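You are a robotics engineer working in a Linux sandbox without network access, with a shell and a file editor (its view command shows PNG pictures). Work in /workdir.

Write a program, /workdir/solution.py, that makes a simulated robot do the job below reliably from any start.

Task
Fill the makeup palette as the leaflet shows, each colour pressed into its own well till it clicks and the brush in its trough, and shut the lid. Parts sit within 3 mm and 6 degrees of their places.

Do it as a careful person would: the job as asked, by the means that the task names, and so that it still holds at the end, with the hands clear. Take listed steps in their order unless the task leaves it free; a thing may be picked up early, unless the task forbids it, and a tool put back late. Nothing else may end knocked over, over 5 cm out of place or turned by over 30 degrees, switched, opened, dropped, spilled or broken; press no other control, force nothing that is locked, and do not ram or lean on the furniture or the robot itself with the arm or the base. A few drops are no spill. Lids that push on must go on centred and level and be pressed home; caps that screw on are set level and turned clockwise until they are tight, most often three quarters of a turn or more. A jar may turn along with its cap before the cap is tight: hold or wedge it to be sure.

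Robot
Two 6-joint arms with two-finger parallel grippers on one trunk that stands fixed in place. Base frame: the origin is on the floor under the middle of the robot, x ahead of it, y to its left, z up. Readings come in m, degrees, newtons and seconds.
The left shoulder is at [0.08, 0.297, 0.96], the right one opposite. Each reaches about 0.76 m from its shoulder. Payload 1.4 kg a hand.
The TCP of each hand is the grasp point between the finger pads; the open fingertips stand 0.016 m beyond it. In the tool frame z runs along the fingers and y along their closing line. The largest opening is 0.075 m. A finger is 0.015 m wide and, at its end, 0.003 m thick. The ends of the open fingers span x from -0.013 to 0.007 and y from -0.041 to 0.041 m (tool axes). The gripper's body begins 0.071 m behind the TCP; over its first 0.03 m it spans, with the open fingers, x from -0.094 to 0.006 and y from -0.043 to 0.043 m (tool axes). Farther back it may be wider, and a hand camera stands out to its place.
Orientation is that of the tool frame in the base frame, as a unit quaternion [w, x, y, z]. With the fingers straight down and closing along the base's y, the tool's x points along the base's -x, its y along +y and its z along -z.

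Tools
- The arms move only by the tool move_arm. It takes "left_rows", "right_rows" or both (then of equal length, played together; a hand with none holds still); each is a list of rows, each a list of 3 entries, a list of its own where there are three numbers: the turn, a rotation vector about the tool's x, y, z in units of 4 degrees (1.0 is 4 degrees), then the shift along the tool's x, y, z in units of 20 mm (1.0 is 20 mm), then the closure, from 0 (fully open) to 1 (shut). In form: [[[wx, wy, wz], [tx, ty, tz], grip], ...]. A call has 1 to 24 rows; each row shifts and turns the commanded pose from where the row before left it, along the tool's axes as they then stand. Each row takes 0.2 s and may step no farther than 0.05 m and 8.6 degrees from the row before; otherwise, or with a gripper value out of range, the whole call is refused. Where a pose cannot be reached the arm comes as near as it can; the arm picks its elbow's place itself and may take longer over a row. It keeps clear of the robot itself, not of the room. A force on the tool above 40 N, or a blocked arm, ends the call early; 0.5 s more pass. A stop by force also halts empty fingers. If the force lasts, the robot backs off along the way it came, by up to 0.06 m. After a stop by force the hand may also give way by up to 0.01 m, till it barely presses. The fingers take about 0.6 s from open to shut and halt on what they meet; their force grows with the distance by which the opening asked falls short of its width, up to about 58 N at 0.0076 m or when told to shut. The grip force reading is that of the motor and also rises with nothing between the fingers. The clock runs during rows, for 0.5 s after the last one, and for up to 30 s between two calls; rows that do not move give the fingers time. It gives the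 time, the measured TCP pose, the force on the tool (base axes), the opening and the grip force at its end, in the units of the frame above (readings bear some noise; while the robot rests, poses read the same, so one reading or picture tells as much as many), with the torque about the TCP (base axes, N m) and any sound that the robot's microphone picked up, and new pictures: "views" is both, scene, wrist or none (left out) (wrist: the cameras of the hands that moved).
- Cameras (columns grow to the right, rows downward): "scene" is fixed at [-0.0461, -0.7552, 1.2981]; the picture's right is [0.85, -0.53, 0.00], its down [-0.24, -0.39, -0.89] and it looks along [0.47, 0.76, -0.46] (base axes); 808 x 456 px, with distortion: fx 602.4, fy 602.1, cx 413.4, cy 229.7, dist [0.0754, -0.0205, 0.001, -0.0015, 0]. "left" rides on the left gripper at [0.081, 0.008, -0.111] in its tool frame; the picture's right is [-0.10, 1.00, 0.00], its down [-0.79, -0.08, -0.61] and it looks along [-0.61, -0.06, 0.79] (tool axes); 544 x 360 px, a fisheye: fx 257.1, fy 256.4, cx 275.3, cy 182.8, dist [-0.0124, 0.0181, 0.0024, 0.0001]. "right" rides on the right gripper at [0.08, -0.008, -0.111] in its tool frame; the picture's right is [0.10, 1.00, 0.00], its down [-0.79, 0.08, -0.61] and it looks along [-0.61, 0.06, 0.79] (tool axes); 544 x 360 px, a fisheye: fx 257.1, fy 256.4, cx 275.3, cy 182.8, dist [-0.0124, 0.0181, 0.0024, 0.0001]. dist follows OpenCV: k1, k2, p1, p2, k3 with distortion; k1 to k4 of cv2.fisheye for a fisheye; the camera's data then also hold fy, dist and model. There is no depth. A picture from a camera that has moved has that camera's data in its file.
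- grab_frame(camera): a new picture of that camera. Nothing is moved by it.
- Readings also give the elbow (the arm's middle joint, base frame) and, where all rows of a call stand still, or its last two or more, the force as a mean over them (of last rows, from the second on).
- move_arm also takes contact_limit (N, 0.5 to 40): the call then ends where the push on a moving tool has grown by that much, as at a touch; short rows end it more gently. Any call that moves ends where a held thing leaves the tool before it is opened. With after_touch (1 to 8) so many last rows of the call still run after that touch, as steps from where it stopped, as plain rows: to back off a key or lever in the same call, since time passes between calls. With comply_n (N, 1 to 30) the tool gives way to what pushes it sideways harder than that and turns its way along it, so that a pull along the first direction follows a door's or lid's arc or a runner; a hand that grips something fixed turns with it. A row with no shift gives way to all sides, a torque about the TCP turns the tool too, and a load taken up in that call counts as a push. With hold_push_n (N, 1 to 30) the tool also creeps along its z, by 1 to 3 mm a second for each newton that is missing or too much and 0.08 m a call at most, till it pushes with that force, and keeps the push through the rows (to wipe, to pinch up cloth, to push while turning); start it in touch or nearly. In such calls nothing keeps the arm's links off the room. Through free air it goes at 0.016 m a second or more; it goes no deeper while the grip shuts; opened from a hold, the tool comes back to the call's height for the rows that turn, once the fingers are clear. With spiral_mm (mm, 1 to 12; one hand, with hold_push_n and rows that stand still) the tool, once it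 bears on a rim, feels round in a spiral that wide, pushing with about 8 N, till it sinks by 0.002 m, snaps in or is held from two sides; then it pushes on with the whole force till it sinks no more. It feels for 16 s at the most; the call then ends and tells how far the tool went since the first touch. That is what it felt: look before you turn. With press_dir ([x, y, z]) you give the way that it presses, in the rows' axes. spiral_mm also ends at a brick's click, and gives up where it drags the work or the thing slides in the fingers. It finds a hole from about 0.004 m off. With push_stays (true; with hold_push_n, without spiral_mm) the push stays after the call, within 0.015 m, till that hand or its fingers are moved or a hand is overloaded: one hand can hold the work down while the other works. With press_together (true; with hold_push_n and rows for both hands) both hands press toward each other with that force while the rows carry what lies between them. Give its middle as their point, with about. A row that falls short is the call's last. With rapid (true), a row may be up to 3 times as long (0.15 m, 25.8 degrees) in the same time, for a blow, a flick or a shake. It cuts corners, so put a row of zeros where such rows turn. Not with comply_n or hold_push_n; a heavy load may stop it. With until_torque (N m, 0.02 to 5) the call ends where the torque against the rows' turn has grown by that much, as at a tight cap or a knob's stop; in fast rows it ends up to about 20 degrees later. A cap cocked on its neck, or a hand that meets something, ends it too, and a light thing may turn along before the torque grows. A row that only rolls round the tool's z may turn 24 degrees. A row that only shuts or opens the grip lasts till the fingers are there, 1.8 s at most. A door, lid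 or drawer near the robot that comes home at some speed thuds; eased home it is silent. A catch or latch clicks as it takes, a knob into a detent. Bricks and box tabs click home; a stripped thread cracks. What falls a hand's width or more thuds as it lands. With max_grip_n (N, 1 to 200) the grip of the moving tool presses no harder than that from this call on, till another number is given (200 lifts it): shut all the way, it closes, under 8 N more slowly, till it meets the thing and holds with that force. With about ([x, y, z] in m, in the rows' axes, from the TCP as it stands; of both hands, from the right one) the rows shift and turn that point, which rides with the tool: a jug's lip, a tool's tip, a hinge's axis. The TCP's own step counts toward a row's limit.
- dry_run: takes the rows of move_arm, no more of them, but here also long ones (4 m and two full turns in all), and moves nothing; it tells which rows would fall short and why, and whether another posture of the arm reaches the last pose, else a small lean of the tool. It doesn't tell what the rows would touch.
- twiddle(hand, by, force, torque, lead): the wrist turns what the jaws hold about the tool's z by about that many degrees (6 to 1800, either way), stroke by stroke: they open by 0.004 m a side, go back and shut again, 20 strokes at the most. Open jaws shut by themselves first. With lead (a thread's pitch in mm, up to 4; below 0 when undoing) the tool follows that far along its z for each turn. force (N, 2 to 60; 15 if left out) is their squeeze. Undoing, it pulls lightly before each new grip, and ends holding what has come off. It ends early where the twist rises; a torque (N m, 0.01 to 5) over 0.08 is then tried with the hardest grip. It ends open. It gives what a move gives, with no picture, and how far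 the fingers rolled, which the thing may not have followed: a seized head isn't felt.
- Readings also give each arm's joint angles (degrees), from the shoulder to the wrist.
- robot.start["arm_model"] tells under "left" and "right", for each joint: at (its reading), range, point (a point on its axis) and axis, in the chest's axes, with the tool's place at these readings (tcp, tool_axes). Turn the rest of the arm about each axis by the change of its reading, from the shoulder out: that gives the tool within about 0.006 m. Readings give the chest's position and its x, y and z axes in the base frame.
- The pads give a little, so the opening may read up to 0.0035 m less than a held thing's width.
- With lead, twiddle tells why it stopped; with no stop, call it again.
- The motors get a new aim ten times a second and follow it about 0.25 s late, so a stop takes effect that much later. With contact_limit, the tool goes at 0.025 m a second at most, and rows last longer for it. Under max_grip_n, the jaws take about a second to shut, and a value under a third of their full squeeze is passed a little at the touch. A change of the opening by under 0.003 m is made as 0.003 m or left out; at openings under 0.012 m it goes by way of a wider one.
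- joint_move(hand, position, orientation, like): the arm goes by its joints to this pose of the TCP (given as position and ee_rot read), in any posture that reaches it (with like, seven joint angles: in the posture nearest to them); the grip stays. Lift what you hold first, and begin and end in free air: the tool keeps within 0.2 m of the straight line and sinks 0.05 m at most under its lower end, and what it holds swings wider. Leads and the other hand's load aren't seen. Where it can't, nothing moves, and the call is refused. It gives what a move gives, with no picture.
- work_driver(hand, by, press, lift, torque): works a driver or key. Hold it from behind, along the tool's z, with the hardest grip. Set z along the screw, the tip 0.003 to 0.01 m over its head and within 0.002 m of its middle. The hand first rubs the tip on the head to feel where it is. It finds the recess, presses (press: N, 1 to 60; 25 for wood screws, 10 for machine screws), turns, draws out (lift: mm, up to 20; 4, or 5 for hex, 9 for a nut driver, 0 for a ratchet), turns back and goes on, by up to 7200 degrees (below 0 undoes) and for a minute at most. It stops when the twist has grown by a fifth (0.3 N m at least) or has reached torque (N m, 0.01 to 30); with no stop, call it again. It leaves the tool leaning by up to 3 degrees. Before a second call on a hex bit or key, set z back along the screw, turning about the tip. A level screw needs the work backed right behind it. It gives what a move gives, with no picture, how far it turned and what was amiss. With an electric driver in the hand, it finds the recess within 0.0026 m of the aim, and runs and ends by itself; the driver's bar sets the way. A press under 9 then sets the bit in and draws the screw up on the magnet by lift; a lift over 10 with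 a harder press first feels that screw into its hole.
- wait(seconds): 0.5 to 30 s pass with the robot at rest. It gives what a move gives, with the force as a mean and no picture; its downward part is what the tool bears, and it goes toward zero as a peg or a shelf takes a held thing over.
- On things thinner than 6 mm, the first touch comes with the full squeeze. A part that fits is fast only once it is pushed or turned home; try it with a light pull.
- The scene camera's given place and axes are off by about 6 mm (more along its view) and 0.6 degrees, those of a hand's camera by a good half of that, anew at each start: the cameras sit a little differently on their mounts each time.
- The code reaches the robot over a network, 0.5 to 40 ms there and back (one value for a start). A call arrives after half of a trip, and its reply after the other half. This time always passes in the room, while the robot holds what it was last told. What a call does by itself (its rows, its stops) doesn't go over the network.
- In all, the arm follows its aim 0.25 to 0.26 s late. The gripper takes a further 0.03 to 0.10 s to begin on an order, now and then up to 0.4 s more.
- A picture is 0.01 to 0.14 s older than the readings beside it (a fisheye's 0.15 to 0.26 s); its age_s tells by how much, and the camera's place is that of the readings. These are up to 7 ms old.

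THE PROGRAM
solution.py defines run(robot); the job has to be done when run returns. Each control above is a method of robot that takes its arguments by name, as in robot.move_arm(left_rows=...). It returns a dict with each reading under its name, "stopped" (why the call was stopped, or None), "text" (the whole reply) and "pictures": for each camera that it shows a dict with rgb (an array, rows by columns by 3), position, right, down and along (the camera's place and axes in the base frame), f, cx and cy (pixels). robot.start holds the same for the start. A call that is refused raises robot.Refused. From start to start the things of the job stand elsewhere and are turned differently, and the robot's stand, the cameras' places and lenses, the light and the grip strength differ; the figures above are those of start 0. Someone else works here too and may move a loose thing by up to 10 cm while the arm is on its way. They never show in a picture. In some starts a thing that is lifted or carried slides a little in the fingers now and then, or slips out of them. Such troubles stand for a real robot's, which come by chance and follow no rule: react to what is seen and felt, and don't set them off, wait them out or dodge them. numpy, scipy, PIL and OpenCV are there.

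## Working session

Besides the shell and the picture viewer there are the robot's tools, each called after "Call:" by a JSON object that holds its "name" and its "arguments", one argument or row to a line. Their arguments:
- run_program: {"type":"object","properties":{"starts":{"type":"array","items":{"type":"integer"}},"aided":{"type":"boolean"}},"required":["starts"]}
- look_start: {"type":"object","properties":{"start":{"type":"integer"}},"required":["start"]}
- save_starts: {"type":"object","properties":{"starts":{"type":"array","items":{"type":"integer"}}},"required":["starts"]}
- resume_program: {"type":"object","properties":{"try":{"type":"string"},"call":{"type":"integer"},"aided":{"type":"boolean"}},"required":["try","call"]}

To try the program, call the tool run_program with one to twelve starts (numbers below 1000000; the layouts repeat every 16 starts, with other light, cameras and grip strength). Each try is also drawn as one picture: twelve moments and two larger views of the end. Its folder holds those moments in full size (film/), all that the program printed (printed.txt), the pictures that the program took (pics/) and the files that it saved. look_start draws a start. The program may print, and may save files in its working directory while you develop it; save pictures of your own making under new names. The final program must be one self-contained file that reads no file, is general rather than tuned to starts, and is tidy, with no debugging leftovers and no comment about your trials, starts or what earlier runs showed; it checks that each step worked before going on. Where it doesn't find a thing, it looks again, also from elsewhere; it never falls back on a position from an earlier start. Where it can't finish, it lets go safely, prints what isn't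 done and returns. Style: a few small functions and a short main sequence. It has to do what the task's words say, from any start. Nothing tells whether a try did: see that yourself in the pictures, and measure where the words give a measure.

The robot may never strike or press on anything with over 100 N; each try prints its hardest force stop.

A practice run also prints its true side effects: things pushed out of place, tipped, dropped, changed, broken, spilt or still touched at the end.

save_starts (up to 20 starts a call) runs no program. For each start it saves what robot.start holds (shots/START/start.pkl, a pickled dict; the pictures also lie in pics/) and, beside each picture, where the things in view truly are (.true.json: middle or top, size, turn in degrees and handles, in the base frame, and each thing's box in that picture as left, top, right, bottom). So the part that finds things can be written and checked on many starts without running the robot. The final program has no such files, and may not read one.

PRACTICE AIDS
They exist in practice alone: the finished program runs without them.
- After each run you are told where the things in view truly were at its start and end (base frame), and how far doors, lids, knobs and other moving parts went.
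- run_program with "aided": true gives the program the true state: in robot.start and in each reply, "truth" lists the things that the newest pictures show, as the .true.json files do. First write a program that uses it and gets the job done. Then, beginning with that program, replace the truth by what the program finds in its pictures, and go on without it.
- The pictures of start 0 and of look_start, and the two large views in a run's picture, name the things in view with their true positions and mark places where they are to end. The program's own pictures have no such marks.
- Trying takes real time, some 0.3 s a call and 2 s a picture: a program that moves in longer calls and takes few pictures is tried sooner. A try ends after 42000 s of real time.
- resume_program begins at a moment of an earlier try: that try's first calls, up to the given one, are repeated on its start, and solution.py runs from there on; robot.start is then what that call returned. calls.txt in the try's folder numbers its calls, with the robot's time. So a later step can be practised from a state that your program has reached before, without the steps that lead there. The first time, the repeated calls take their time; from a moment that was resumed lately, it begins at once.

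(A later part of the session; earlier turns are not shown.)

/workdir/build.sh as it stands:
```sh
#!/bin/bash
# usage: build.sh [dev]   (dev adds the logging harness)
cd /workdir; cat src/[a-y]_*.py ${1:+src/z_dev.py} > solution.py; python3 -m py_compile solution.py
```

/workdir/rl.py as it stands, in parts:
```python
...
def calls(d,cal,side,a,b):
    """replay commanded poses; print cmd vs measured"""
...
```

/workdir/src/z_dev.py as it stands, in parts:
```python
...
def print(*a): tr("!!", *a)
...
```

```bash
cd /workdir && cat src/e_arm.py && cat src/n_main.py
```

```text
# ---------------------------------------------------------------- moving an arm

FRICTION = rad([0.28, 0.78, 0.5, 0.45, 0.47, 0.39])
STIFFNESS = np.array([80, 80, 80, 18, 15, 10])
TIP = np.array([0.003, 0, 0.016])
UP = np.array([0.0, 0, 1])
MAX_OPENING = 0.075


def give(side, q, force):
    """How far each joint has to be told to go beyond q for the fingertips to push with this force."""
    *joints, tool = links(side, q)
    return sweeps(joints, (tool @ frame(p=TIP))[..., :3, 3]) @ force / STIFFNESS


class Trouble(Exception):
    """A step did not go as it should."""


class Arm:
    def __init__(self, robot, side, calibration):
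        self.robot, self.side, self.calibration = robot, side, calibration
        self.reply, self.closure, self.heard = robot.start, 0.0, ""
        self.command, self.adrift = read_pose(robot.start, side), False
        self.load, self.held, self.outlook = None, None, None

    @property
    def joints(self):
        return inverse(self.side, read_pose(self.reply, self.side))

    @property
    def lag(self):
        return np.tanh((inverse(self.side, self.command) - self.joints) / 0.002)

    @property
    def pose(self):
        return self.calibration.tool(self.side, self.joints, self.lag)

    @property
    def opening(self):
        return self.reply[self.side + "_opening"]

    @property
    def support(self):
        return self.reply[self.side + "_contact_force"][2]

    @property
    def fingertips(self):
        return np.array([[x, s * self.opening / 2, TIP[2]] for x in (-0.001, 0.007) for s in (1, -1)])

    def play(self, joint_path, step=0.04, rest=0, **options):
        """Command the joint angles of the path one after the other, in rows of at most step metres."""
        rows = []
        for q in joint_path:
            goal = forward(self.side, q.clip(JOINT_LOW + 0.01, JOINT_HIGH - 0.01))
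            d = between(self.command, goal)
            count = int(max(np.linalg.norm(d[:3]) / step, np.linalg.norm(d[3:]) / rad(8))) + 1
            for left in range(count, 0, -1):
                d = between(self.command, goal) / left
                rows.append([(d[3:] / rad(4)).tolist(), (d[:3] / 0.02).tolist(), self.closure])
                self.command = nudge(self.command, d)
        rows += [[[0, 0, 0], [0, 0, 0], self.closure]] * rest
        for first in range(0, len(rows), 24):
            self.reply = self.robot.move_arm(**{self.side + "_rows": rows[first:first + 24]}, **options)
            self.heard += self.reply.get("heard", "")
            cut = self.reply["stopped"] or next((key for key in self.reply if "out of reach" in key), None)
            if cut:
                self.command, self.adrift = read_pose(self.reply, self.side), True
                raise Trouble(cut)

    def follow(self, poses, forces=(0, 0, 0), **options):
        """Go through the poses, each joint led by its friction and by its give under the forces at the fingertips."""
        path, before = [], self.joints
        for T, force in zip(poses, np.broadcast_to(forces, (len(poses), 3))):
            q = self.calibration.joints(self.side, T)
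            path.append(q + give(self.side, q, force) + FRICTION * np.tanh((q - before) / rad(0.15)))
            before = q
        self.play(path, **options)

    def slide(self, goal, step=0.02, force=(0, 0, 0), **options):
        """Go straight to the goal, while the force builds up."""
        start = self.pose
        d = between(start, goal)
        count = int(max(np.linalg.norm(d[:3]) / step, np.linalg.norm(d[3:]) / rad(6))) + 1
        parts = np.arange(1, count + 1) / count
        self.follow([nudge(start, f * d) for f in parts], np.outer(parts, force), **options)

    def lift(self, height):
        self.slide(shift(z=height) @ self.pose, 0.01)

    def settle(self, goal, slack, tries):
        """Go to the goal, aiming past it after falling short and short of it after overshooting; gives the miss."""
        lead, miss = np.zeros(3), goal[:3, 3] - self.pose[:3, 3]
        for _ in range(tries):
            self.slide(frame(p=lead) @ goal, 0.008)
            before, miss = miss, goal[:3, 3] - self.pose[:3, 3]
            if (np.abs(miss) < slack).all():
                break
            lead = np.where(before * miss > 0, lead.clip(*np.sort([0 * miss, 9 * miss], 0)) + 0.4 * miss, -0.3 * miss)
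        return miss

    def touch(self, goal, beyond=True):
        """Sink to the goal, or beyond it, till something bears the tool; gives how far below the goal it aimed."""
        self.slide(shift(z=0.008) @ goal, 0.008)
        free = min(self.support, 3.5)
        for below in np.arange(0.001, 0.035, 0.003):
            before = self.pose[2, 3]
            self.slide(shift(z=-below) @ goal, 0.004)
            height = self.pose[2, 3]
            borne = self.support > free + 1.6 + np.clip(700 * (height - goal[2, 3] - 0.004), 0, 3)
            if (borne and (before - height < 0.0012 or self.support > 7)) if beyond else (borne or height < goal[2, 3]):
                return below
        raise Trouble("felt nothing")

    def press(self, sound, most=29):
        """Push down harder and harder till the sound is heard or the fingers slip, and ease off."""
        here = self.pose
        for force in range(8, 41, 4):
            self.follow([here] * 2, np.outer([2 - force, -force], UP))
            slipped = np.linalg.norm(apply(self.pose, TIP) - apply(here, TIP)) > 0.017
            if sound in self.heard or self.support > most or slipped:
                break
        self.follow([here] * 3, np.outer([-force / 2, -force / 5, 0], UP))
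        return sound in self.heard

    def feel(self, points, height):
        return self.calibration.feel(self.side, self.joints, self.lag, points, height)

    def grip(self, opening, **options):
        self.closure = float(np.clip(1 - opening / MAX_OPENING, 0, 1))
        self.play([], rest=1, **options)

    def release(self, height=0.025):
        """Open just enough and draw the fingers up; spread wide in the wells, they would take the palette along."""
        if self.opening > 0.004:
            self.grip(self.opening + 0.012)
        self.lift(height)

    def find_command(self):
        """After a stop, set the commanded pose anew; the hand has to be in free air."""
        if self.adrift:
            self.command, self.adrift = read_pose(self.reply, self.side), False
            x, y, z, w = Rotation.from_matrix(self.command[:3, :3]).as_quat()
            self.reply = self.robot.joint_move(hand=self.side, position=self.command[:3, 3].tolist(),
                                               orientation=[w, x, y, z])

    def look(self):
        self.play([], rest=1, views="wrist")
        view = View(self.reply["pictures"][self.side], self.side, self.joints, self.lag, self.opening, self.calibration)
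        if self.closure == 0:
            self.outlook = view
        return view


# ---------------------------------------------------------------- the job

def make_room(scene):
    """Drag the palette to a better place, if there is one; tells whether it did."""
    plan = plan_drag(scene)
    if plan:
        palettes, side, rib, cleared = plan
        for k in cleared:
            _, spot, carry = plan_relay(scene, k, palettes)
            if spot is None:
                scene.things[k].failed += 10
                raise Trouble("there is no room for the palette")
            relay(scene, scene.things[k], spot, carry)
        scene.failed_ribs.append(rib)
        drag(scene, take_arm(scene, side), palettes, rib)
        scene.failed_ribs.pop()
    return bool(plan)


def work_toward(scene, k):
    """Put thing k into its well, or else do what has to come first."""
    thing = scene.things[k]
    if worth_dragging(scene, k) and make_room(scene):
        return
    thing.sides = SIDES
    taking, setting = taking_costs(scene, thing, scene.palette, True), setting_costs(scene, k, scene.palette)
    carry = match(thing.shape, taking[:, :len(TURNS[thing.shape])], setting)
    if carry[0] > taking.min() + setting.min() + 0.8:
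        cost, *plan = plan_relay(scene, k, [scene.palette])
        if cost < carry[0] and (cost < HOPELESS or taking.min() > 1):
            return relay(scene, thing, *plan)
    if not np.isfinite(carry[0]):
        thing.lost, thing.sides = True, [SIDES[taking.min((1, 2)).argmin()]]
        raise Trouble("a thing or its well is out of reach")
    fill(scene, k, carry)


def free_hands(scene):
    """Get both hands empty and into free air."""
    for arm in scene.arms.values():
        if arm.load:
            arm.grip(0)
            if arm.opening < HELD_OPENING[arm.load.shape] - 0.004:
                arm.load.fall(arm.pose @ arm.held)
                arm.load = None
        if arm.adrift or arm.pose[2, 3] < TABLE + 0.05:
            arm.lift(0.04)
            arm.find_command()
        if arm.load:
            put_by(scene, arm)


def next_step(scene):
    free_hands(scene)
    strays = [thing for thing in scene.things if thing.lost or thing.fallen is not None]
    if not scene.things:
        survey(scene)
    elif scene.palette_lost:
        find_palette(scene)
    elif strays:
        (find_again if strays[0].lost else rescue)(scene, strays[0])
    elif scene.open_wells:
        k = scene.open_wells[0]
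        (press_home if scene.things[k].seated else work_toward)(scene, k)
    else:
        shut_lid(scene)


def withdraw(scene):
    free_hands(scene)
    for arm in scene.arms.values():
        park(scene, arm)


def worked(robot, step, scene):
    try:
        step(scene)
    except (Trouble, ValueError, robot.Refused) as trouble:
        print("Trouble:", trouble)
        return False
    return True


def run(robot):
    calibration = Calibration(robot.start)
    scene = Scene(calibration, {side: Arm(robot, side, calibration) for side in SIDES})
    steps_left = [8] + [40] * len(WELLS)  # by the number of open wells
    while scene.lid and min(steps_left):
        steps_left[len(scene.open_wells)] -= 1
        worked(robot, next_step, scene)
    clear = any(worked(robot, withdraw, scene) for _ in range(4))
    undone = [f"well {k + 1} ({SHAPES[k]})" for k in scene.open_wells] + ["the lid"] * bool(scene.lid)
    undone += [] if clear else ["drawing the arms back"]
    print("Not done: " + ", ".join(undone) if undone else "The palette is filled and shut.")
```

```bash
cd /workdir && cat src/k_travel.py && cat src/m_handle.py | head -150; ls runs/036_start305; grep -n -v "move_arm" runs/036_start305/calls.txt
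```

```text
# ---------------------------------------------------------------- getting about

def headroom(scene, arm, q):
    """Angle left to the joints' ends, and distance of arm and load from all else, in each posture."""
    poses, boxes = forward(arm.side, q), scene.obstacles(arm.side, scene.palette) + [TABLE_TOP]
    room, free = margins(scene, arm.side, poses, arm.opening, boxes)
    if arm.load:
        S = thing_spheres(arm.load.shape)
        free = np.minimum(free, clearance(apply(poses @ arm.held, S[:, :3]), S[:, 3], boxes) + 0.005)
    return room, free


def leg_costs(scene, arm, starts, ends, least):
    """Cost of moving the joints straight from each start to its end, coming no nearer to anything than least."""
    counts = (np.abs(ends - starts) @ [0.5, 0.45, 0.35, 0.25, 0.25, 0.12] / 0.02).astype(int) + 1
    leg = np.repeat(np.arange(len(counts)), counts)
    part = np.concatenate([(np.arange(n) + 0.5) / n for n in counts])[:, None]
    room, free = headroom(scene, arm, starts[leg] * (1 - part) + ends[leg] * part)
    costs = 1 + 8 * np.clip(1 - free / 0.03, 0, 1.5) ** 2 + (room < rad(7)) + BARRED * (free < least)
    return np.bincount(leg, costs), counts


BARRED = 1000


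def route(scene, arm, goal):
    """Joint angles of the stations on a clear way to the goal."""
    ends = inverse(arm.side, np.array([arm.pose, goal]))
    least = min(0.006, headroom(scene, arm, ends)[1].min() - 0.002)
    cost, length = leg_costs(scene, arm, ends[:1], ends[1:], least)
    if cost < length + 5:
        return ends
    stations = [PARKED[arm.side]]
    for T in (arm.pose, goal):
        inward = unit((SHOULDER[arm.side] - T[:3, 3]) * [1, 1, 0])
        stations += [frame(p=h * (UP + k * inward)) @ T for h in (0.025, 0.06, 0.12, 0.18) for k in (0, 0.7)]
        stations += [backed(T, 0.04), T @ shift(z=-0.06)]
    stations = inverse(arm.side, np.array(stations))
    for count in (14, 60):
        more = np.vstack([stations, ends.mean(0) + scene.rng.normal(0, 0.3, (count, 6)) * [1, 1, 1, 1, 0.3, 1]])
        nodes = np.vstack([ends, more[headroom(scene, arm, more)[1] > max(least, 0)]])
        a, b = np.triu_indices(len(nodes), 1)
        costs = np.zeros((len(nodes),) * 2)
        costs[a, b] = leg_costs(scene, arm, nodes[a], nodes[b], least)[0] + 3
        total, previous = dijkstra(costs, directed=False, indices=1, return_predecessors=True)
        if total[0] < BARRED:
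            way = [0]
            while way[-1] != 1:
                way.append(previous[way[-1]])
            return nodes[way]
    raise Trouble("no clear way")


def travel(scene, arm, goal):
    stations, poses = route(scene, arm, goal), []
    for a, b in zip(stations, stations[1:]):
        d = between(*forward(arm.side, np.array([a, b])))
        count = int(max(np.linalg.norm(d[:3]) / 0.03, np.linalg.norm(d[3:]) / rad(7), np.abs(b - a).max() / rad(7))) + 1
        poses += list(forward(arm.side, a + np.r_[np.arange(1, count + 1) - 0.3, count][:, None] / count * (b - a)))
    arm.follow(poses)


def park(scene, arm):
    if np.linalg.norm(between(arm.pose, PARKED[arm.side]) * [1, 1, 1, 0.1, 0.1, 0.1]) > 0.03:
        travel(scene, arm, PARKED[arm.side])


def take_arm(scene, side):
    """The arm of this side, with the other one out of its way."""
    park(scene, scene.arms[SIDES[side == "left"]])
    return scene.arms[side]


# ---------------------------------------------------------------- looking about

SURVEY = ((0.25, 0.27, 0, -6), (0.44, 0.27, 0, 12), (0.44, 0.25, -50, 15), (0.42, 0.08, -25, 12), (0.26, 0.06, -20, -3))


def look(scene, arm):
    view = arm.look()
    if arm.opening > 0.02:
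        see_fingers(view, scene.calibration)
    return view


def tour(scene):
    """Views of the whole table from high above it."""
    views = []
    for side, mirror in zip(SIDES, (1, -1)):
        arm = take_arm(scene, side)
        arm.grip(MAX_OPENING)
        for x, y, yaw, tilt in SURVEY:
            x, y = (x, y) + scene.rng.uniform(-0.01, 0.01, 2)
            travel(scene, arm, shift(x, mirror * y, 0.98) @ pointing(rad(mirror * yaw), rad(tilt)))
            views.append(look(scene, arm))
    return views


def look_at(scene, points, weights=1, nearest=0.27):
    """A view from a place, picked from many at random, that shows the points as well as may be."""
    best = (-np.inf,)
    screens = [*lid_bars(scene.palette, scene.lid), leaflet_box(scene.leaflet), palette_box(scene.palette), ROBOT_BASE[0]]
    for side, arm in scene.arms.items():
        places = points[scene.rng.integers(len(points), size=300)] * [1, 1, 0] + \
            scene.rng.uniform((-0.22, -0.15, 0.86), (0.08, 0.15, 1.0), (300, 3))
        toward = np.arctan2(*(places - SHOULDER[side]).T[1::-1])
        poses = frame(p=places) @ pointing(toward + scene.rng.uniform(-1.4, 1.4, 300), scene.rng.uniform(-0.3, 0.8, 300))
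        room = cv2.erode(np.pad(arm.outlook.open[1:-1, 1:-1], 1).astype(np.uint8), np.ones((21, 21))) > 0
        costs = strain(scene, side, poses, MAX_OPENING, scene.obstacles(side, scene.palette))
        for T, cost in zip(poses[costs < 0.3], costs[costs < 0.3]):
            eye = (T @ scene.calibration.mount(side))[:3, 3]
            shown = within(room, arm.outlook.project(apply(arm.outlook.tool @ inv(T), points)))
            shown = shown * ~blocked(eye, points - eye, screens, 0.93) * (1 - 0.6 * behind_lid(scene, eye, points))
            score = np.sum(weights * shown / np.maximum(np.linalg.norm(points - eye, axis=1), nearest))
            best = max(best, (score * (1 - cost) * scene.rng.uniform(0.9, 1), side, T), key=lambda plan: plan[0])
    if best[0] <= 0:
        raise Trouble("no place to look from")
    arm = take_arm(scene, best[1])
    arm.grip(MAX_OPENING)
    travel(scene, arm, best[2])
    view = look(scene, arm)
    check_palette(view, scene, arm)
    return view


def patch(pose, radius):
    """Points of the table around a pose."""
    return apply(levelled(pose), np.vstack([circle(r, HEIGHT, 8)[:, :3] for r in (radius / 2, radius)]))


def unseen(scene, views):
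    """Points of the table near the palette, weighted by how poorly the views have shown them."""
    points = patch(scene.palette, 0)[0] + [(x, y, 0) for x, y in itertools.product(np.arange(-0.39, 0.4, 0.025), repeat=2)]
    points = points[(points[:, 0] > 0.19) & (points[:, 0] < 0.76) & (np.abs(points[:, 1]) < 0.46)]
    rims = (points[:, None] + circle(0.016, 0, 4)[:, :3])
    shown = sum(within(table_mask(view, scene), view.project(rims)).all(1) / ((points - view.eye) ** 2).sum(1) *
                (1 - 0.6 * behind_lid(scene, view.eye, points)) for view in views)
    free = clearance(points[:, None], np.zeros(1), [palette_box(scene.palette), leaflet_box(scene.leaflet)]) > 0.015
    free &= apply(inv(scene.leaflet), points)[:, 2] > 0
    return points[free], np.exp(-shown[free] / 4)


def find_palette(scene):
    for _ in range(3):
        views = tour(scene)
        if locate_palette(views, scene.calibration, scene.empty):
            scene.palette_lost = False
            return views
    raise Trouble("palette not found")


def find_colours(scene, views):
    """The colour for each well, read from the leaflet."""
    for _ in range(5):
        scene.leaflet = locate_leaflet(views)
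        if scene.leaflet is None:
            views += tour(scene)
            continue
        best = sorted((one for view in views for one in read_leaflet(view, scene)), key=lambda one: -one[0])[:3]
        if len(best) == 3 and best[1][0] > 1.1:
            return np.median([colours for _, colours in best], 0)
        views.append(look_at(scene, apply(scene.leaflet @ shift(z=0.02), np.vstack(PRINTED_PANS[list(LEGIBLE)]))))
    raise Trouble("leaflet not read")


def find_things(scene, views, colours):
    """Look closer, and from other sides, till there is a thing for each well."""
    sighted = [thing for view in views for thing in sightings(view, scene)]
    for more in range(12):
        things = merge(sighted)
        found = assign([thing for thing in things if thing.weight > (0.8 if more < 6 else 0.3)], colours)
        if found:
            return found
        points, weights = unseen(scene, views)
        for thing in things:
            weights[np.linalg.norm(points - thing.pose[:3, 3], axis=1) < 0.03] += thing.weight * (thing.weight < 0.8) * 3
        views.append(look_at(scene, points[weights > 0.2], weights[weights > 0.2]))
        sighted += sightings(views[-1], scene)
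    raise Trouble("pans or brush not found")


def survey(scene):
    for arm in scene.arms.values():
        arm.slide(PARKED[arm.side], 0.04)
    views = find_palette(scene)
    colours = find_colours(scene, views)
    scene.table_hue = {side: table_hue([view for view in views if view.side == side], scene) for side in SIDES}
    scene.things = find_things(scene, views, colours)
    scene.map_ground()


def search(scene, pose):
    """Views around a place, then of the whole table, then of what these have not shown."""
    views = []
    for radius in (0.08, 0.12, 0.12, 0.2, 0.2):
        views.append(look_at(scene, patch(pose, radius)))
        yield views[-1]
    views += tour(scene)
    yield from views[5:]
    for _ in range(5):
        views.append(look_at(scene, *unseen(scene, views)))
        yield views[-1]


def find_again(scene, thing):
    for view in search(scene, thing.pose):
        if thing in notice(view, scene) or thing.fallen is not None and notice_on_palette(view, scene, thing):
            return
    raise Trouble("a thing is not to be found")


# ---------------------------------------------------------------- taking and leaving things

HELD_OPENING = {"square": 0.0272, "round": 0.0286, "brush": 0.012}


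def squared(shape, pose):
    """A thing's pose in the tool frame once the fingers have drawn it to their middle and square to their pads."""
    up, y = unit(pose[:3, 2] * [1, 0, 1]), np.array([0, -1 if shape == "brush" and pose[1, 1] < 0 else 1, 0])
    return frame(np.c_[np.cross(y, up), y, up], apply(pose, (0, 0, HEIGHT / 2)) * [1, 0, 1]) @ shift(z=-HEIGHT / 2)


def hover(scene, arm, thing, grip):
    """Bring the open hand over a thing and make sure that it is still there."""
    planned = thing.pose @ grip
    travel(scene, arm, backed(planned))
    view, before = look(scene, arm), thing.pose
    check_palette(view, scene, arm)
    seen = notice(view, scene, *around(before, 0.17))
    start = thing.pose if gap(before, thing.pose) < 0.045 else before
    pose = refit(view, table_mask(view, scene), thing.shape, start, LEVEL, 0.008)
    thing.lost = pose is None and thing not in seen
    if pose is not None:
        thing.move_to(levelled(pose))
    if thing.lost or np.linalg.norm(between(planned, thing.pose @ grip) * [1, 1, 1, 0.07, 0.07, 0.07]) > 0.025:
        raise Trouble("the thing has moved")


def straddle(scene, arm, thing, grip):
    """Feel for the table on both sides of a thing, look again and rise to the height for gripping."""
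    arm.settle(backed(thing.pose @ grip, 0.02), 0.004, 2)
    arm.touch(shift(z=-GRIP_HEIGHT) @ thing.pose @ grip)
    if apply(arm.pose, arm.fingertips)[:, 2].min() > TABLE + 0.009:
        raise Trouble("a finger has landed on something")
    arm.feel(arm.fingertips, TABLE)
    view, floor = arm.look(), apply(arm.pose, arm.fingertips)[:, 2].min()
    pose = refit(view, table_mask(view, scene), thing.shape, levelled(thing.pose, floor), RESTING,
                 0.004 * LEEWAY[thing.shape])
    thing.move_to(levelled(thing.pose if pose is None else pose, floor))
    if abs(arm.settle(thing.pose @ grip, (0.004, 0.004, 0.0017), 8)[2]) > 0.0025:
        raise Trouble("the fingers are at the wrong height")


def take_hold(arm, thing, askew):
    held = inv(arm.pose) @ thing.pose
    arm.grip(0, max_grip_n=30)
    if not -0.003 < arm.opening - HELD_OPENING[thing.shape] < (0.014 if askew else 0.002):
        arm.release()
        raise Trouble("the grip has missed")
    arm.load, arm.held, thing.failed, thing.lost = thing, squared(thing.shape, held), 0 * thing.failed, False
    arm.slide(backed(arm.pose, 0.03), 0.01)


def pick_up(scene, arm, thing, way, tilt):
    grip, askew = GRIPS[thing.shape][way] @ HOLDS[tilt], way >= len(TURNS[thing.shape])
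    thing.failed[SIDES.index(arm.side), way] += 1 + (np.abs(TILTS - TILTS[tilt]) < 0.13)
    arm.grip(SPAN[thing.shape] + ASKEW_SPAN * askew)
    hover(scene, arm, thing, grip)
    straddle(scene, arm, thing, grip)
    take_hold(arm, thing, askew)


def rescue(scene, thing):
    """Take a thing that has fallen on the palette, and put it on the table."""
    side, goal = plan_rescue(scene, thing)
    arm, before, thing.lost = take_arm(scene, side), thing.pose, True
    arm.grip(SPAN[thing.shape] + ASKEW_SPAN)
    travel(scene, arm, backed(goal))
    view = look(scene, arm)
    check_palette(view, scene, arm)
    if not notice_on_palette(view, scene, thing) or gap(before, thing.pose) > 0.02:
        raise Trouble("the fallen thing lies elsewhere")
    goal, thing.lost = frame(p=(thing.pose - before)[:3, 3]) @ goal, True
    arm.settle(backed(goal, 0.02), 0.003, 2)
    arm.touch(goal, beyond=False)
    take_hold(arm, thing, True)
    put_by(scene, arm)


def let_go(arm):
    arm.slide(arm.pose)
    arm.load.pose, arm.load = arm.pose @ arm.held, None
    arm.release()


def put_down(scene, arm, spot):
    thing = arm.load
    travel(scene, arm, backed(spot @ inv(arm.held), 0.035))
    known = check_load(look(scene, arm), arm)
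    arm.touch(spot @ inv(arm.held))
    if (arm.pose @ arm.held)[2, 3] > TABLE + 0.01:
        raise Trouble("the load has landed on something")
    if known:
        arm.feel(apply(arm.held, corners(thing.shape)), TABLE)
    let_go(arm)
    thing.pose, thing.fallen = levelled(thing.pose), None


def put_by(scene, arm):
    """Leave the load on the nearest free spot that it can be taken from again."""
    places = free_spots(scene, arm.load, [scene.palette])
    if arm.load.fallen is None or not places:
        places.append(levelled(arm.load.pose))
    spots = np.array(places)[:, None] @ TURNS[arm.load.shape]
    G = shift(z=0.004) @ spots @ inv(arm.held)
    cost = worst(scene, arm.side, [G, backed(G)], SPAN[arm.load.shape], scene.obstacles(arm.side, scene.palette))
    cost = cost.clip(0, HOPELESS) + 3 * gap(G, arm.pose) + scene.rng.uniform(0, 0.2, cost.shape)
    put_down(scene, arm, spots[np.unravel_index(cost.argmin(), cost.shape)])


def relay(scene, thing, spot, carry):
    _, side, taking, leaving, tilt = carry
    arm = take_arm(scene, side)
    pick_up(scene, arm, thing, taking, tilt)
    put_down(scene, arm, spot if thing.shape == "brush" else spot @ TURNS[thing.shape][leaving])


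# ---------------------------------------------------------------- filling a well

def feel_rim(arm, well):
    """Rest the load on the well's rim; gives the height at which its underside is then thought to be.

    A pan is held off sideways, since the arm may stray along its reach by enough to let it sink in."""
    outward = unit((well[:3, 3] - SHOULDER[arm.side]) * [1, 1, 0])
    aside = 0.007 * well[:3, 1] if arm.load.shape == "brush" else 0.007 * np.cross(outward, UP) - 0.005 * outward
    arm.touch(frame(p=aside) @ well @ inv(arm.held))
    return (arm.pose @ arm.held)[2, 3]


def ease_in(arm, well, way):
    """Dip a corner in, slide it into the well's corner and lay the load level; tells whether it has sunk in."""
    def at(back, lean, depth):
        return shift(z=-depth) @ well @ tipped(arm.load.shape, way, back, lean) @ inv(arm.held)
    push, parts = well[:3, :3] @ unit(np.r_[way, 0.0]), np.linspace(0.2, 1, 5)
    arm.lift(0.012)
    arm.settle(at(1, 1, -0.008), 0.003, 2)
    depth = arm.touch(at(1, 1, 0.0035), beyond=False) + 0.0035
    arm.follow([at(1 - 1.25 * f, 1, depth) for f in parts], np.outer(parts, 2.3 * push))
    arm.follow([at(0, 1 - f, depth) for f in parts] + [at(0, 0, depth)] * 2,
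               [2 * push - f * UP for f in parts] + [-2.5 * UP] * 2, rest=1)
    sunk = well[2, 3] - (0.0036 if arm.load.shape == "brush" else 0.0025)
    for force in (4, 6):
        if (arm.pose @ arm.held)[2, 3] > sunk - 0.0005 and arm.support < 6:
            arm.follow([at(0, 0, depth)], -force * UP, rest=1)
    reached = arm.pose @ arm.held
    return "snap" in arm.heard or reached[2, 3] < sunk and gap(reached, well) < 0.008


def set_in(scene, arm, k):
    """Bring the load into well k and leave it there."""
    shape, tried = SHAPES[k], np.zeros(len(WAYS))
calls.txt
film
film.png
pics
printed.txt
solution.py
```

```bash
cd /workdir && python - <<'E'
L=[l.split() for l in open('runs/036_start305/calls.txt')]
prev=0
for l in L:
    t=float(l[1])
    if t-prev>6 or l[3]!='move_arm' or len(l)>4: print(' '.join(l), round(t-prev,1))
    prev=t
E
ls runs/036_start305/pics | tr '\n' ' ' | sed 's/[0-9]*_[a-z]*\.json//g'; ls runs/036_start305/film
```

```text
26 48.3 s move_arm 13.7
 000_left.png  000_right.png  000_scene.png  006_left.png  008_left.png  011_left.png  013_left.png  016_left.png  021_right.png  023_right.png  026_right.png  028_right.png  031_right.png  035_right.png  039_right.png  046_right.png  054_right.png  066_right.png  072_right.png  080_right.png  113_left.png  118_left.png  124_left.png  153_left.png  159_left.png  166_left.png  199_left.png  204_left.png  210_left.png  231_left.png  265_left.png  270_left.png  277_left.png  306_left.png  312_left.png  318_left.png  347_left.png  352_left.png  357_left.png  389_left.png  394_left.png  401_left.png  434_right.png  438_left.png  443_right.png  461_right.png  466_right.png  474_right.png  484_right.png  490_right.png  498_right.png  531_right.png  537_right.png  544_right.png  576_right.png  583_right.png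  590_right.png  624_right.png  632_right.png  637_right.png  667_right.png  673_right.png  681_right.png  708_right.png 00_0s.png
01_34s.png
02_81s.png
03_105s.png
04_154s.png
05_213s.png
06_299s.png
07_416s.png
08_578s.png
09_675s.png
10_790s.png
11_900s.png
```

View /workdir/runs/036_start305/film.png

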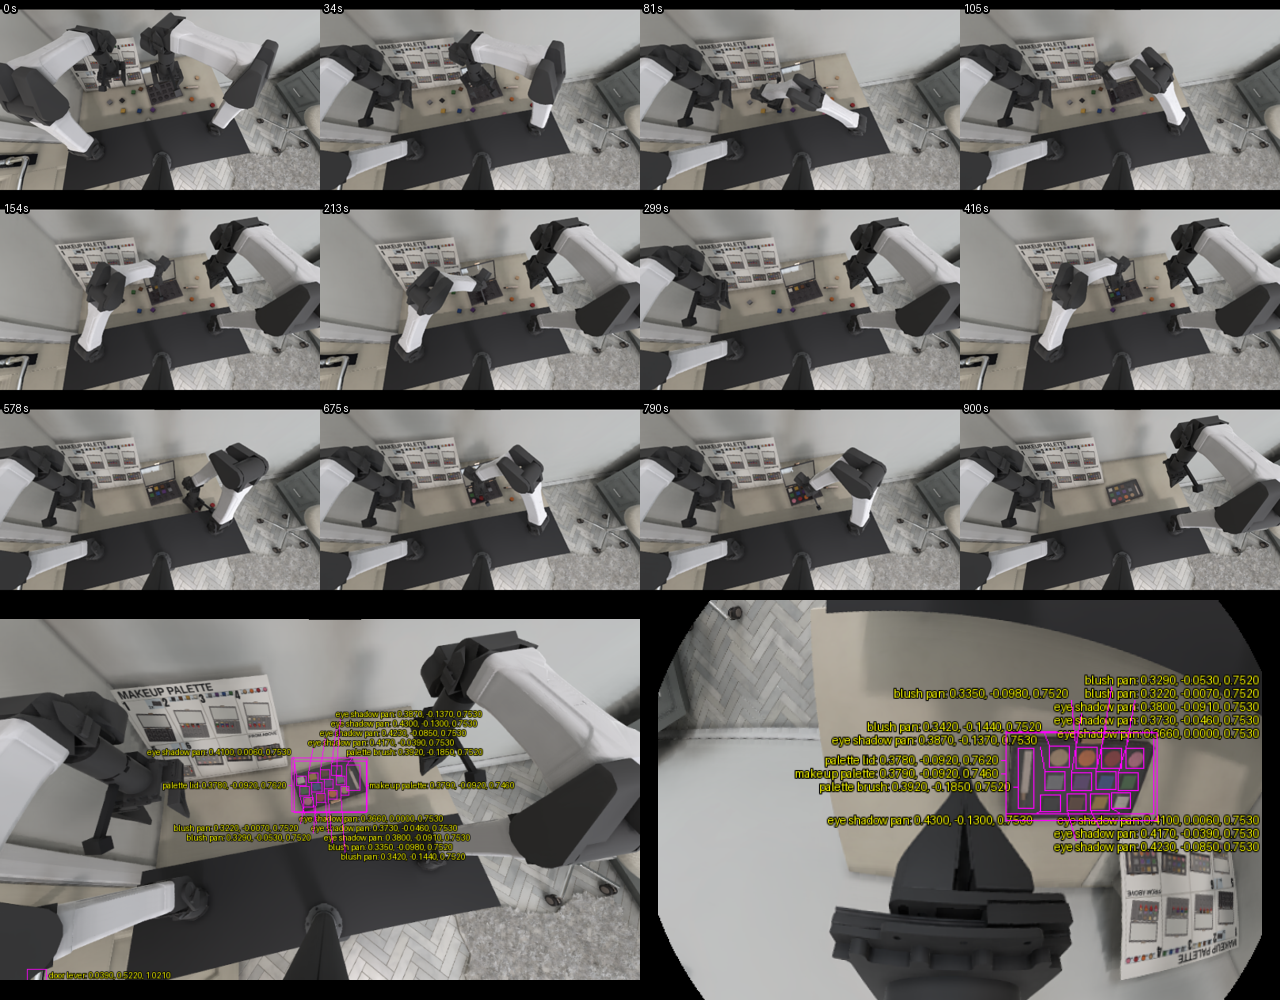

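```bash
cd /workdir && cat src/z_dev.py | head -80 && cat sm.sh && cp solution.py old/final_036.py && ./build.sh dev && md5sum solution.py
```

```text
# ======== dev harness
import pickle, time, traceback, functools
np.set_printoptions(precision=1, suppress=True, linewidth=200)
LOG, TRACE, DEV = [], [], dict(depth=0, t=0, truth=[])
def tr(*a):
    line = "%6.1f %3d " % (DEV["t"], len(LOG)) + " " * DEV["depth"] + " ".join(("%.2f" % x if isinstance(x, (float, np.floating)) else str(x)) for x in a)
    with open("trace.txt", "a") as f: f.write(line + "\n")
class Spy:
    def __init__(s, r): s.r, s.start, s.Refused = r, r.start, r.Refused
    def __getattr__(s, n):
        def call(**k):
            o = getattr(s.r, n)(**k); DEV["t"] = o.get("t", DEV["t"])
            if o.get("pictures") and "truth" in o: DEV["truth"] = o["truth"]
            LOG.append(dict(name=n, kw=k, o={a: b for a, b in o.items() if a not in ("text", "pictures")}))
            if o.get("stopped") or o.get("heard"): tr("**", o.get("stopped"), o.get("heard"))
            for key in o:
                if "out of reach" in key: tr("**", key, o[key])
            return o
        return call
def pp(P): return "(%.3f,%.3f,%.0f)" % (P[0, 3], P[1, 3], np.degrees(heading(P)))
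def true_near(p, names=("pan", "brush")):
    T = [t for t in DEV["truth"] if any(n in t["name"] for n in names) and "yaw" in t]
    return min(T, key=lambda t: np.linalg.norm(np.array(t["centre"]) - p)) if T else None
def true_palette():
    t = true_near(np.zeros(3), ("makeup",))
    return t and lying(*t["centre"][:2], rad(t["yaw"]))
def spy(owner, name, before=None, after=None):
    f = owner[name] if isinstance(owner, dict) else getattr(owner, name)
    @functools.wraps(f)
    def g(*a, **k):
        if before: tr(name, *before(*a, **k))
        DEV["depth"] += bool(before); t0 = time.process_time()
        try: r = f(*a, **k)
        finally: DEV["depth"] -= bool(before)
        if after: tr(name, "->", *after(r, *a, **k), *(["cpu %.0f" % (time.process_time() - t0)] if time.process_time() - t0 > 3 else []))
        return r
    if isinstance(owner, dict): owner[name] = g
    else: setattr(owner, name, g)
VIEWS = []
def saw(v, arm):
    VIEWS.append(dict(pic=v.pic, side=v.side, joints=v.joints, lag=v.lag, opening=v.opening, state=arm.calibration.state.copy(), call=len(LOG), held=arm.held if arm.load else None, shape=arm.load and arm.load.shape, truth=DEV["truth"], tool=v.tool))
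    return ["#%d" % (len(VIEWS) - 1), arm.side]
def load_err(r, view, arm):
    T = view.tool @ arm.held; c = apply(T, (0, 0, .0065)); t = true_near(c); P = true_palette(); S = DEV["scene"]
    h = between(inv(hold(0)), arm.held)
    out = [r, "x,y,z", apply(inv(arm.held), PAD) * 1000, "tilt", np.degrees(np.arccos(T[2, 2]))]
    if t and P is not None: out += ["err vs palette", (apply(inv(S.palette), c) - apply(inv(P), t["centre"])) * 1000, "true tilt", t["tilt"]]
    return out
def pal_err(r, view, scene, arm):
    P = true_palette(); return [r, "surprise", scene.calibration.surprise] + ([] if P is None else [between(P, scene.palette)[[0, 1, 5]] * [1000, 1000, 57.3]])
def tilt_of(T): return "yaw %.0f tilt %.0f" % (np.degrees(heading(T @ DOWN)), np.degrees(np.arcsin(-T[2, 0])) * -1)
G_ = globals()
spy(Arm, "look", None, saw)
spy(Arm, "settle", None, lambda r, *a, **k: [r * 1000])
spy(Arm, "touch", None, lambda r, arm, goal, *a, **k: [r * 1000, "err", (arm.pose[:3, 3] - goal[:3, 3]) * 1000, "F", arm.support])
spy(Arm, "feel", None, lambda r, arm, *a: [r, arm.calibration.surprise])
spy(Arm, "press", None, lambda r, arm, *a: [r, "max F", max(e["o"][arm.side + "_contact_force"][2] for e in LOG[-4:])])
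spy(G_, "route", None, lambda r, scene, arm, goal: [arm.side, len(r), goal[:3, 3] * 1000, tilt_of(goal)])
spy(G_, "check_load", None, load_err)
spy(G_, "check_palette", None, pal_err)
spy(G_, "notice", None, lambda r, view, scene, *a: [[scene.things.index(t) for t in r]])
spy(G_, "pick_up", lambda scene, arm, thing, way, tilt: [scene.things.index(thing), pp(thing.pose), way], lambda r, scene, arm, thing, *a: [arm.opening * 1000, apply(inv(arm.held), PAD) * 1000])
spy(G_, "put_down", lambda scene, arm, spot: [pp(spot)])
spy(G_, "set_in", lambda scene, arm, k: [k])
spy(G_, "ease_in", lambda arm, well, way: [way], lambda r, arm, well, way: [r, between(well, arm.pose @ arm.held) * [1000, 1000, 1000, 57, 57, 57], "F", arm.support])
spy(G_, "press_home", lambda scene, k: [k])
spy(G_, "lies_in_well", None, lambda r, *a: [r])
spy(G_, "notice_on_palette", None, lambda r, v, s, t: [r, pp(t.pose), true_near(t.pose[:3, 3])])
spy(G_, "rescue", lambda s, t: [s.things.index(t)])
spy(G_, "drag", lambda scene, arm, palettes, rib: [arm.side, pp(palettes[0]), pp(palettes[-1])], lambda r, scene, *a: [pp(scene.palette)])
spy(G_, "pinch", None, lambda r, arm: [arm.opening * 1000, apply(arm.pose, TIP) * 1000])
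spy(G_, "shut_lid", lambda scene: [])
spy(G_, "look_at", lambda *a, **k: [])
spy(G_, "tour", lambda *a, **k: [])
spy(G_, "find_things", lambda *a, **k: [], lambda r, *a: [pp(t.pose) for t in r])
spy(G_, "plan_drag", None, lambda r, *a: [r and (pp(r[0][-1]), r[1], r[3])])
spy(G_, "plan_relay", None, lambda r, *a: [r[0]])
spy(G_, "fill", lambda scene, k, carry: [k, carry[0], carry[1], np.degrees(TILTS[carry[4]])])
#!/bin/bash
# usage: sm.sh RUN : one-line summary per start + troubles
for d in /workdir/runs/$1*; do echo "== $(basename $d) $(grep END $d/printed.txt) drags $(grep -c ' drag [lr]' $d/trace.txt) puts $(grep -c 'put_down' $d/trace.txt) ease $(grep -c 'ease_in -> True' $d/trace.txt)/$(grep -c 'ease_in ->' $d/trace.txt)"; grep -E '!!|Error' $d/trace.txt | cut -c1-${2:-110} | head -${3:-12}; done
843aad6983e02827935fb75acc630b82  solution.py
```

```bash
cd /workdir && sed -n 150,400p src/m_handle.py
```

```text
    shape, tried = SHAPES[k], np.zeros(len(WAYS))
    for attempt in range(4):
        cost = well_costs(scene, arm.side, k, scene.palette, inv(arm.held)[None])[:1 if shape == "brush" else None, 0]
        if not np.isfinite(cost.min()):
            raise Trouble("the well can't be reached with this grip")
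        if attempt == 0:
            turned = cost.min(1).argmin()
        way = (cost[turned] + tried).argmin()
        tried[way] += 1
        travel(scene, arm, backed(well_frame(scene.palette, k) @ TURNS[shape][turned] @ inv(arm.held), 0.035))
        view = look(scene, arm)
        check_load(view, arm)
        need_palette(view, scene, arm)
        well = well_frame(scene.palette, k) @ TURNS[shape][turned]
        rim = feel_rim(arm, well)
        sunk = "snap" in arm.heard or ease_in(arm, levelled(well, rim), WAYS[way])
        scene.calibration.palette_moved(scene.palette, 0.0005)
        if sunk:
            return let_go(arm)
        arm.slide(arm.pose)
        arm.lift(0.025)
    raise Trouble("the thing doesn't go into its well")


def fill(scene, k, carry):
    _, side, taking, _, tilt = carry
    arm, thing = take_arm(scene, side), scene.things[k]
    pick_up(scene, arm, thing, taking, tilt)
    arm.heard = ""
    thing.jammed[SIDES.index(side)] += 0.4 + 0.4 * (TILTS == TILTS[tilt])
    set_in(scene, arm, k)
    thing.seated, thing.fast = True, "snap" in arm.heard


def press_on(scene, point, sound, most, above=0.01):
    """Press on a point with shut fingers; tells whether the sound came."""
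    _, pose, side = min(((*plan_press(scene, side, point), side) for side in SIDES), key=lambda plan: plan[0])
    arm, aim = take_arm(scene, side), pose
    arm.grip(0)
    travel(scene, arm, backed(pose, above + 0.01))
    arm.heard = ""
    for _ in range(3):
        arm.settle(backed(aim, above), 0.003, 2)
        arm.touch(aim)
        miss = (pose - arm.pose)[:3, 3] * [1, 1, 0]
        if np.linalg.norm(miss) < 0.0055:
            break
        aim = frame(p=0.7 * miss) @ aim
    done = arm.press(sound, most)
    scene.calibration.palette_moved(scene.palette, 0.004 * (most > 10 and not done))
    arm.lift(0.03)
    return done


def seen_in_well(scene, k):
    points = apply(scene.palette @ seat(k), corners(SHAPES[k]))
    return any(lies_in_well(look_at(scene, points, nearest=0.2), scene, k) for _ in range(3))


def press_home(scene, k):
    """Press a pan that lies in its well till it snaps in. The brush doesn't snap: it gets a light push and a look."""
    thing, brush = scene.things[k], SHAPES[k] == "brush"
    for _ in range(2):
        snapped = press_on(scene, apply(scene.palette @ seat(k), (0, 0, HEIGHT)), "snap", 7 if brush else 29)
        there = snapped or seen_in_well(scene, k)
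        thing.fast = snapped or brush and there
        if thing.fast:
            return
        if not there:
            break
    thing.fall(scene.palette @ seat(k))
    raise Trouble("a thing doesn't sit right in its well")


# ---------------------------------------------------------------- the palette and its lid

def pinch(arm):
    arm.grip(0, max_grip_n=55)
    if not 0.013 < arm.opening < 0.022:
        raise Trouble("the rib is not between the fingers")


def haul(arm, path):
    """Draw the pinched rib through the poses, as hard as it takes, and pinch it anew when the fingers ride up."""
    def way_to(goal):
        return (goal - arm.pose)[:3, 3] * [1, 1, 0]

    def capped(force, most):
        return unit(force) * min(np.linalg.norm(force), most)
    pull = capped(250 * way_to(path[0]), 5)
    for n, goal in enumerate(path + path[-1:] * 2):
        if n >= len(path) and np.linalg.norm(way_to(goal)) < 0.01:
            break
        if n and arm.opening < 0.0155:
            arm.slide(arm.pose)
            arm.grip(arm.opening + 0.012)
            arm.slide(arm.pose, force=-6 * UP)
            pinch(arm)
        arm.follow([blend(arm.pose, goal, f) for f in (0.25, 0.5, 0.75, 1)], pull - 4 * UP)
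        pull = capped(pull + 150 * way_to(goal), 11)
    arm.slide(arm.pose)


def drag(scene, arm, palettes, rib):
    """Pinch a rib of the palette and draw the palette through the poses."""
    arm.grip(RIB_SPAN)
    travel(scene, arm, backed(scene.palette @ rib))
    need_palette(look(scene, arm), scene, arm)
    arm.settle(backed(scene.palette @ rib, 0.015), 0.003, 2)
    arm.touch(scene.palette @ rib)
    hand = inv(scene.palette) @ arm.pose
    if hand[2, 3] > rib[2, 3] + 0.009:
        raise Trouble("the fingers have missed the wells")
    stages = int(np.linalg.norm(between(arm.pose, palettes[-1] @ hand) / np.repeat([0.035, rad(14)], 3))) + 1
    try:
        pinch(arm)
        haul(arm, [blend(palettes[0], palettes[-1], (n + 1) / stages) @ hand for n in range(stages)])
    finally:
        scene.palette_lost = True
        scene.calibration.palette_moved(levelled(arm.pose @ inv(hand)), 0.02)
        arm.release(0.05)
    need_palette(look(scene, arm), scene, arm)


def draw_lid_down(scene):
    """Hook shut fingers over the lid and follow its arc; tells whether that has already made it click."""
    cost, side, first, spot = plan_closing(scene, scene.palette)
    if not np.isfinite(cost):
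        raise Trouble("the lid is out of reach")
    arm = take_arm(scene, side)
    arm.grip(0)
    travel(scene, arm, backed(first, 0.04))
    arm.settle(first, 0.005, 2)
    arm.heard, axes, angles = "", frame(first[:3, :3]), np.arange(LID_OPEN - 0.1, 0.1, -0.08)
    arm.follow([tip_at(apply(lid_frame(scene.palette, angle), spot), axes) for angle in angles])
    arm.lift(0.02)
    return "click" in arm.heard


def shut_lid(scene):
    """Draw the lid down and press it till it clicks. Without the click it is taken to be open still."""
    clicked = draw_lid_down(scene)
    scene.lid = LID_ARC[-1]
    try:
        for _ in range(2):
            clicked = clicked or press_on(scene, apply(lid_frame(scene.palette, 0), LID_SPOT), "click", 29, 0.035)
    finally:
        scene.lid = 0 if clicked else LID_OPEN
    if not clicked:
        look_at(scene, apply(scene.palette, box_corners(*PALETTE_HALF, 0, PALETTE_TOP)))
        raise Trouble("the lid has not clicked")
```

Call:
{"name": "run_program", "arguments": {
  "starts": [305]
}}

```text
start 305: the program ran to its end; ended at 837 s after 623 calls; force stops 0; side effects: none; picture: runs/037_start305/film.png
truly, at the start (base frame, m): makeup palette middle [0.382, -0.094, 0.746], turned -82.0 degrees; palette brush middle [0.384, -0.295, 0.746], turned 83.0 degrees; eye shadow pan middle [0.188, 0.051, 0.746], turned -146.0 degrees; eye shadow pan middle [0.29, 0.209, 0.746], turned -13.0 degrees; eye shadow pan middle [0.437, 0.076, 0.746], turned -123.0 degrees; eye shadow pan middle [0.369, 0.214, 0.746], turned 131.0 degrees; eye shadow pan middle [0.421, 0.13, 0.746], turned 168.0 degrees; eye shadow pan middle [0.269, 0.102, 0.746], turned -109.0 degrees; eye shadow pan middle [0.259,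 0.011, 0.746], turned 41.0 degrees; eye shadow pan middle [0.371, 0.297, 0.746], turned -142.0 degrees; blush pan middle [0.189, -0.195, 0.746], turned 90.0 degrees; blush pan middle [0.219, -0.403, 0.746], turned 53.0 degrees; blush pan middle [0.289, -0.275, 0.746], turned 38.0 degrees; blush pan middle [0.456, -0.366, 0.746], turned -174.0 degrees; palette leaflet middle [0.584, 0.255, 0.873], turned -90.0 degrees; palette lid middle [0.5, -0.078, 0.814], turned to 118.0 degrees (shut 0.0, open 118.0)
truly, at the end (base frame, m): makeup palette middle [0.377, -0.091, 0.746], turned -81.0 degrees; palette brush middle [0.39, -0.183, 0.752], turned 9.0 degrees; eye shadow pan middle [0.408, 0.007, 0.753], turned -172.0 degrees; eye shadow pan middle [0.415, -0.038, 0.753], turned -81.0 degrees; eye shadow pan middle [0.422, -0.084, 0.753], turned -81.0 degrees; eye shadow pan middle [0.429, -0.129, 0.753], turned 9.0 degrees; eye shadow pan middle [0.364, 0.0, 0.753], turned -82.0 degrees; eye shadow pan middle [0.371, -0.045, 0.753], turned 8.0 degrees; eye shadow pan middle [0.378, -0.091, 0.753], turned 99.0 degrees; eye shadow pan middle [0.385, -0.136, 0.753], turned 99.0 degrees; blush pan middle [0.32, -0.007, 0.752], turned 122.0 degrees; blush pan middle [0.327, -0.052, 0.752], turned 17.0 degrees; blush pan middle [0.334, -0.097, 0.752], turned 1.0 degrees; blush pan middle [0.341, -0.143, 0.752], turned -162.0 degrees; door lever middle [0.039, 0.522, 1.021], turned to -0.0 degrees (shut 0.0, open 40.0); palette lid middle [0.376, -0.091, 0.762], turned to -0.0 degrees (shut 0.0, open 118.0)
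truly, parts that move: palette lid turns from 0 (shut) to 118 (open) degrees: 118 at the start, -0 to 118 on the way, -0 at the end; door lever turns from 0 (shut) to 40 (open) degrees: -0 at the start, -0 to -0 on the way, -0 at the end
END t 837.0 calls 623 empty [] lid 0
```

```bash
cd /workdir && ./sm.sh 037 200 30; grep -n "reach" runs/037_start305/trace.txt | head; python - <<'E'
L=[l.split() for l in open('runs/036_start305/calls.txt')]
# print time steps around the probable loop
print(' '.join(f"{l[0]}:{l[1]}" for l in L[425:475]))
print(' '.join(f"{l[0]}:{l[1]}" for l in L[630:]))
E
cat runs/036_start305/pics/434_right.json | head -40
```

```text
== 037_start305 END t 837.0 calls 623 empty [] lid 0 drags 0 puts 2 ease 13/14
  90.6  55 !! Trouble: the thing has moved
 145.4  97 !! Trouble: the thing has moved
 837.0 623 !! The palette is filled and shut.
426:586.5 427:587.2 428:588.7 429:589.8 430:590.7 431:591.6 432:592.4 433:593.3 434:594.5 435:595.4 436:596.9 437:597.6 438:600.5 439:601.6 440:602.9 441:603.9 442:604.8 443:605.6 444:606.7 445:607.4 446:608.2 447:609.6 448:610.7 449:615.0 450:615.8 451:617.4 452:618.7 453:619.6 454:620.7 455:621.7 456:623.0 457:623.7 458:624.5 459:625.6 460:626.5 461:628.1 462:630.2 463:630.9 464:631.9 465:633.0 466:635.1 467:636.5 468:637.4 469:638.1 470:639.0 471:640.1 472:641.0 473:642.0 474:642.9 475:643.8
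631:838.4 632:839.7 633:840.4 634:841.5 635:842.5 636:844.0 637:846.1 638:846.9 639:847.6 640:848.7 641:850.0 642:851.2 643:852.1 644:852.9 645:854.0 646:855.1 647:856.0 648:857.0 649:857.9 650:859.0 651:860.1 652:861.4 653:864.1 654:864.8 655:868.3 656:872.4 657:874.1 658:875.1 659:880.4 660:881.1 661:882.2 662:883.0 663:886.5 664:887.4 665:888.8 666:889.9 667:891.0 668:892.0 669:892.9 670:893.8 671:894.7 672:895.9 673:897.0 674:899.7
{"position": [0.1436, -0.202, 0.9405], "right": [-0.0648, 0.9968, 0.046], "down": [0.9216, 0.0421, 0.3858], "along": [0.3826, 0.0673, -0.9214], "f": 257.1, "cx": 275.3, "cy": 182.8, "fy": 256.4, "dist": [-0.0124, 0.0181, 0.0024, 0.0001], "model": "fisheye", "age_s": 0.213}
```

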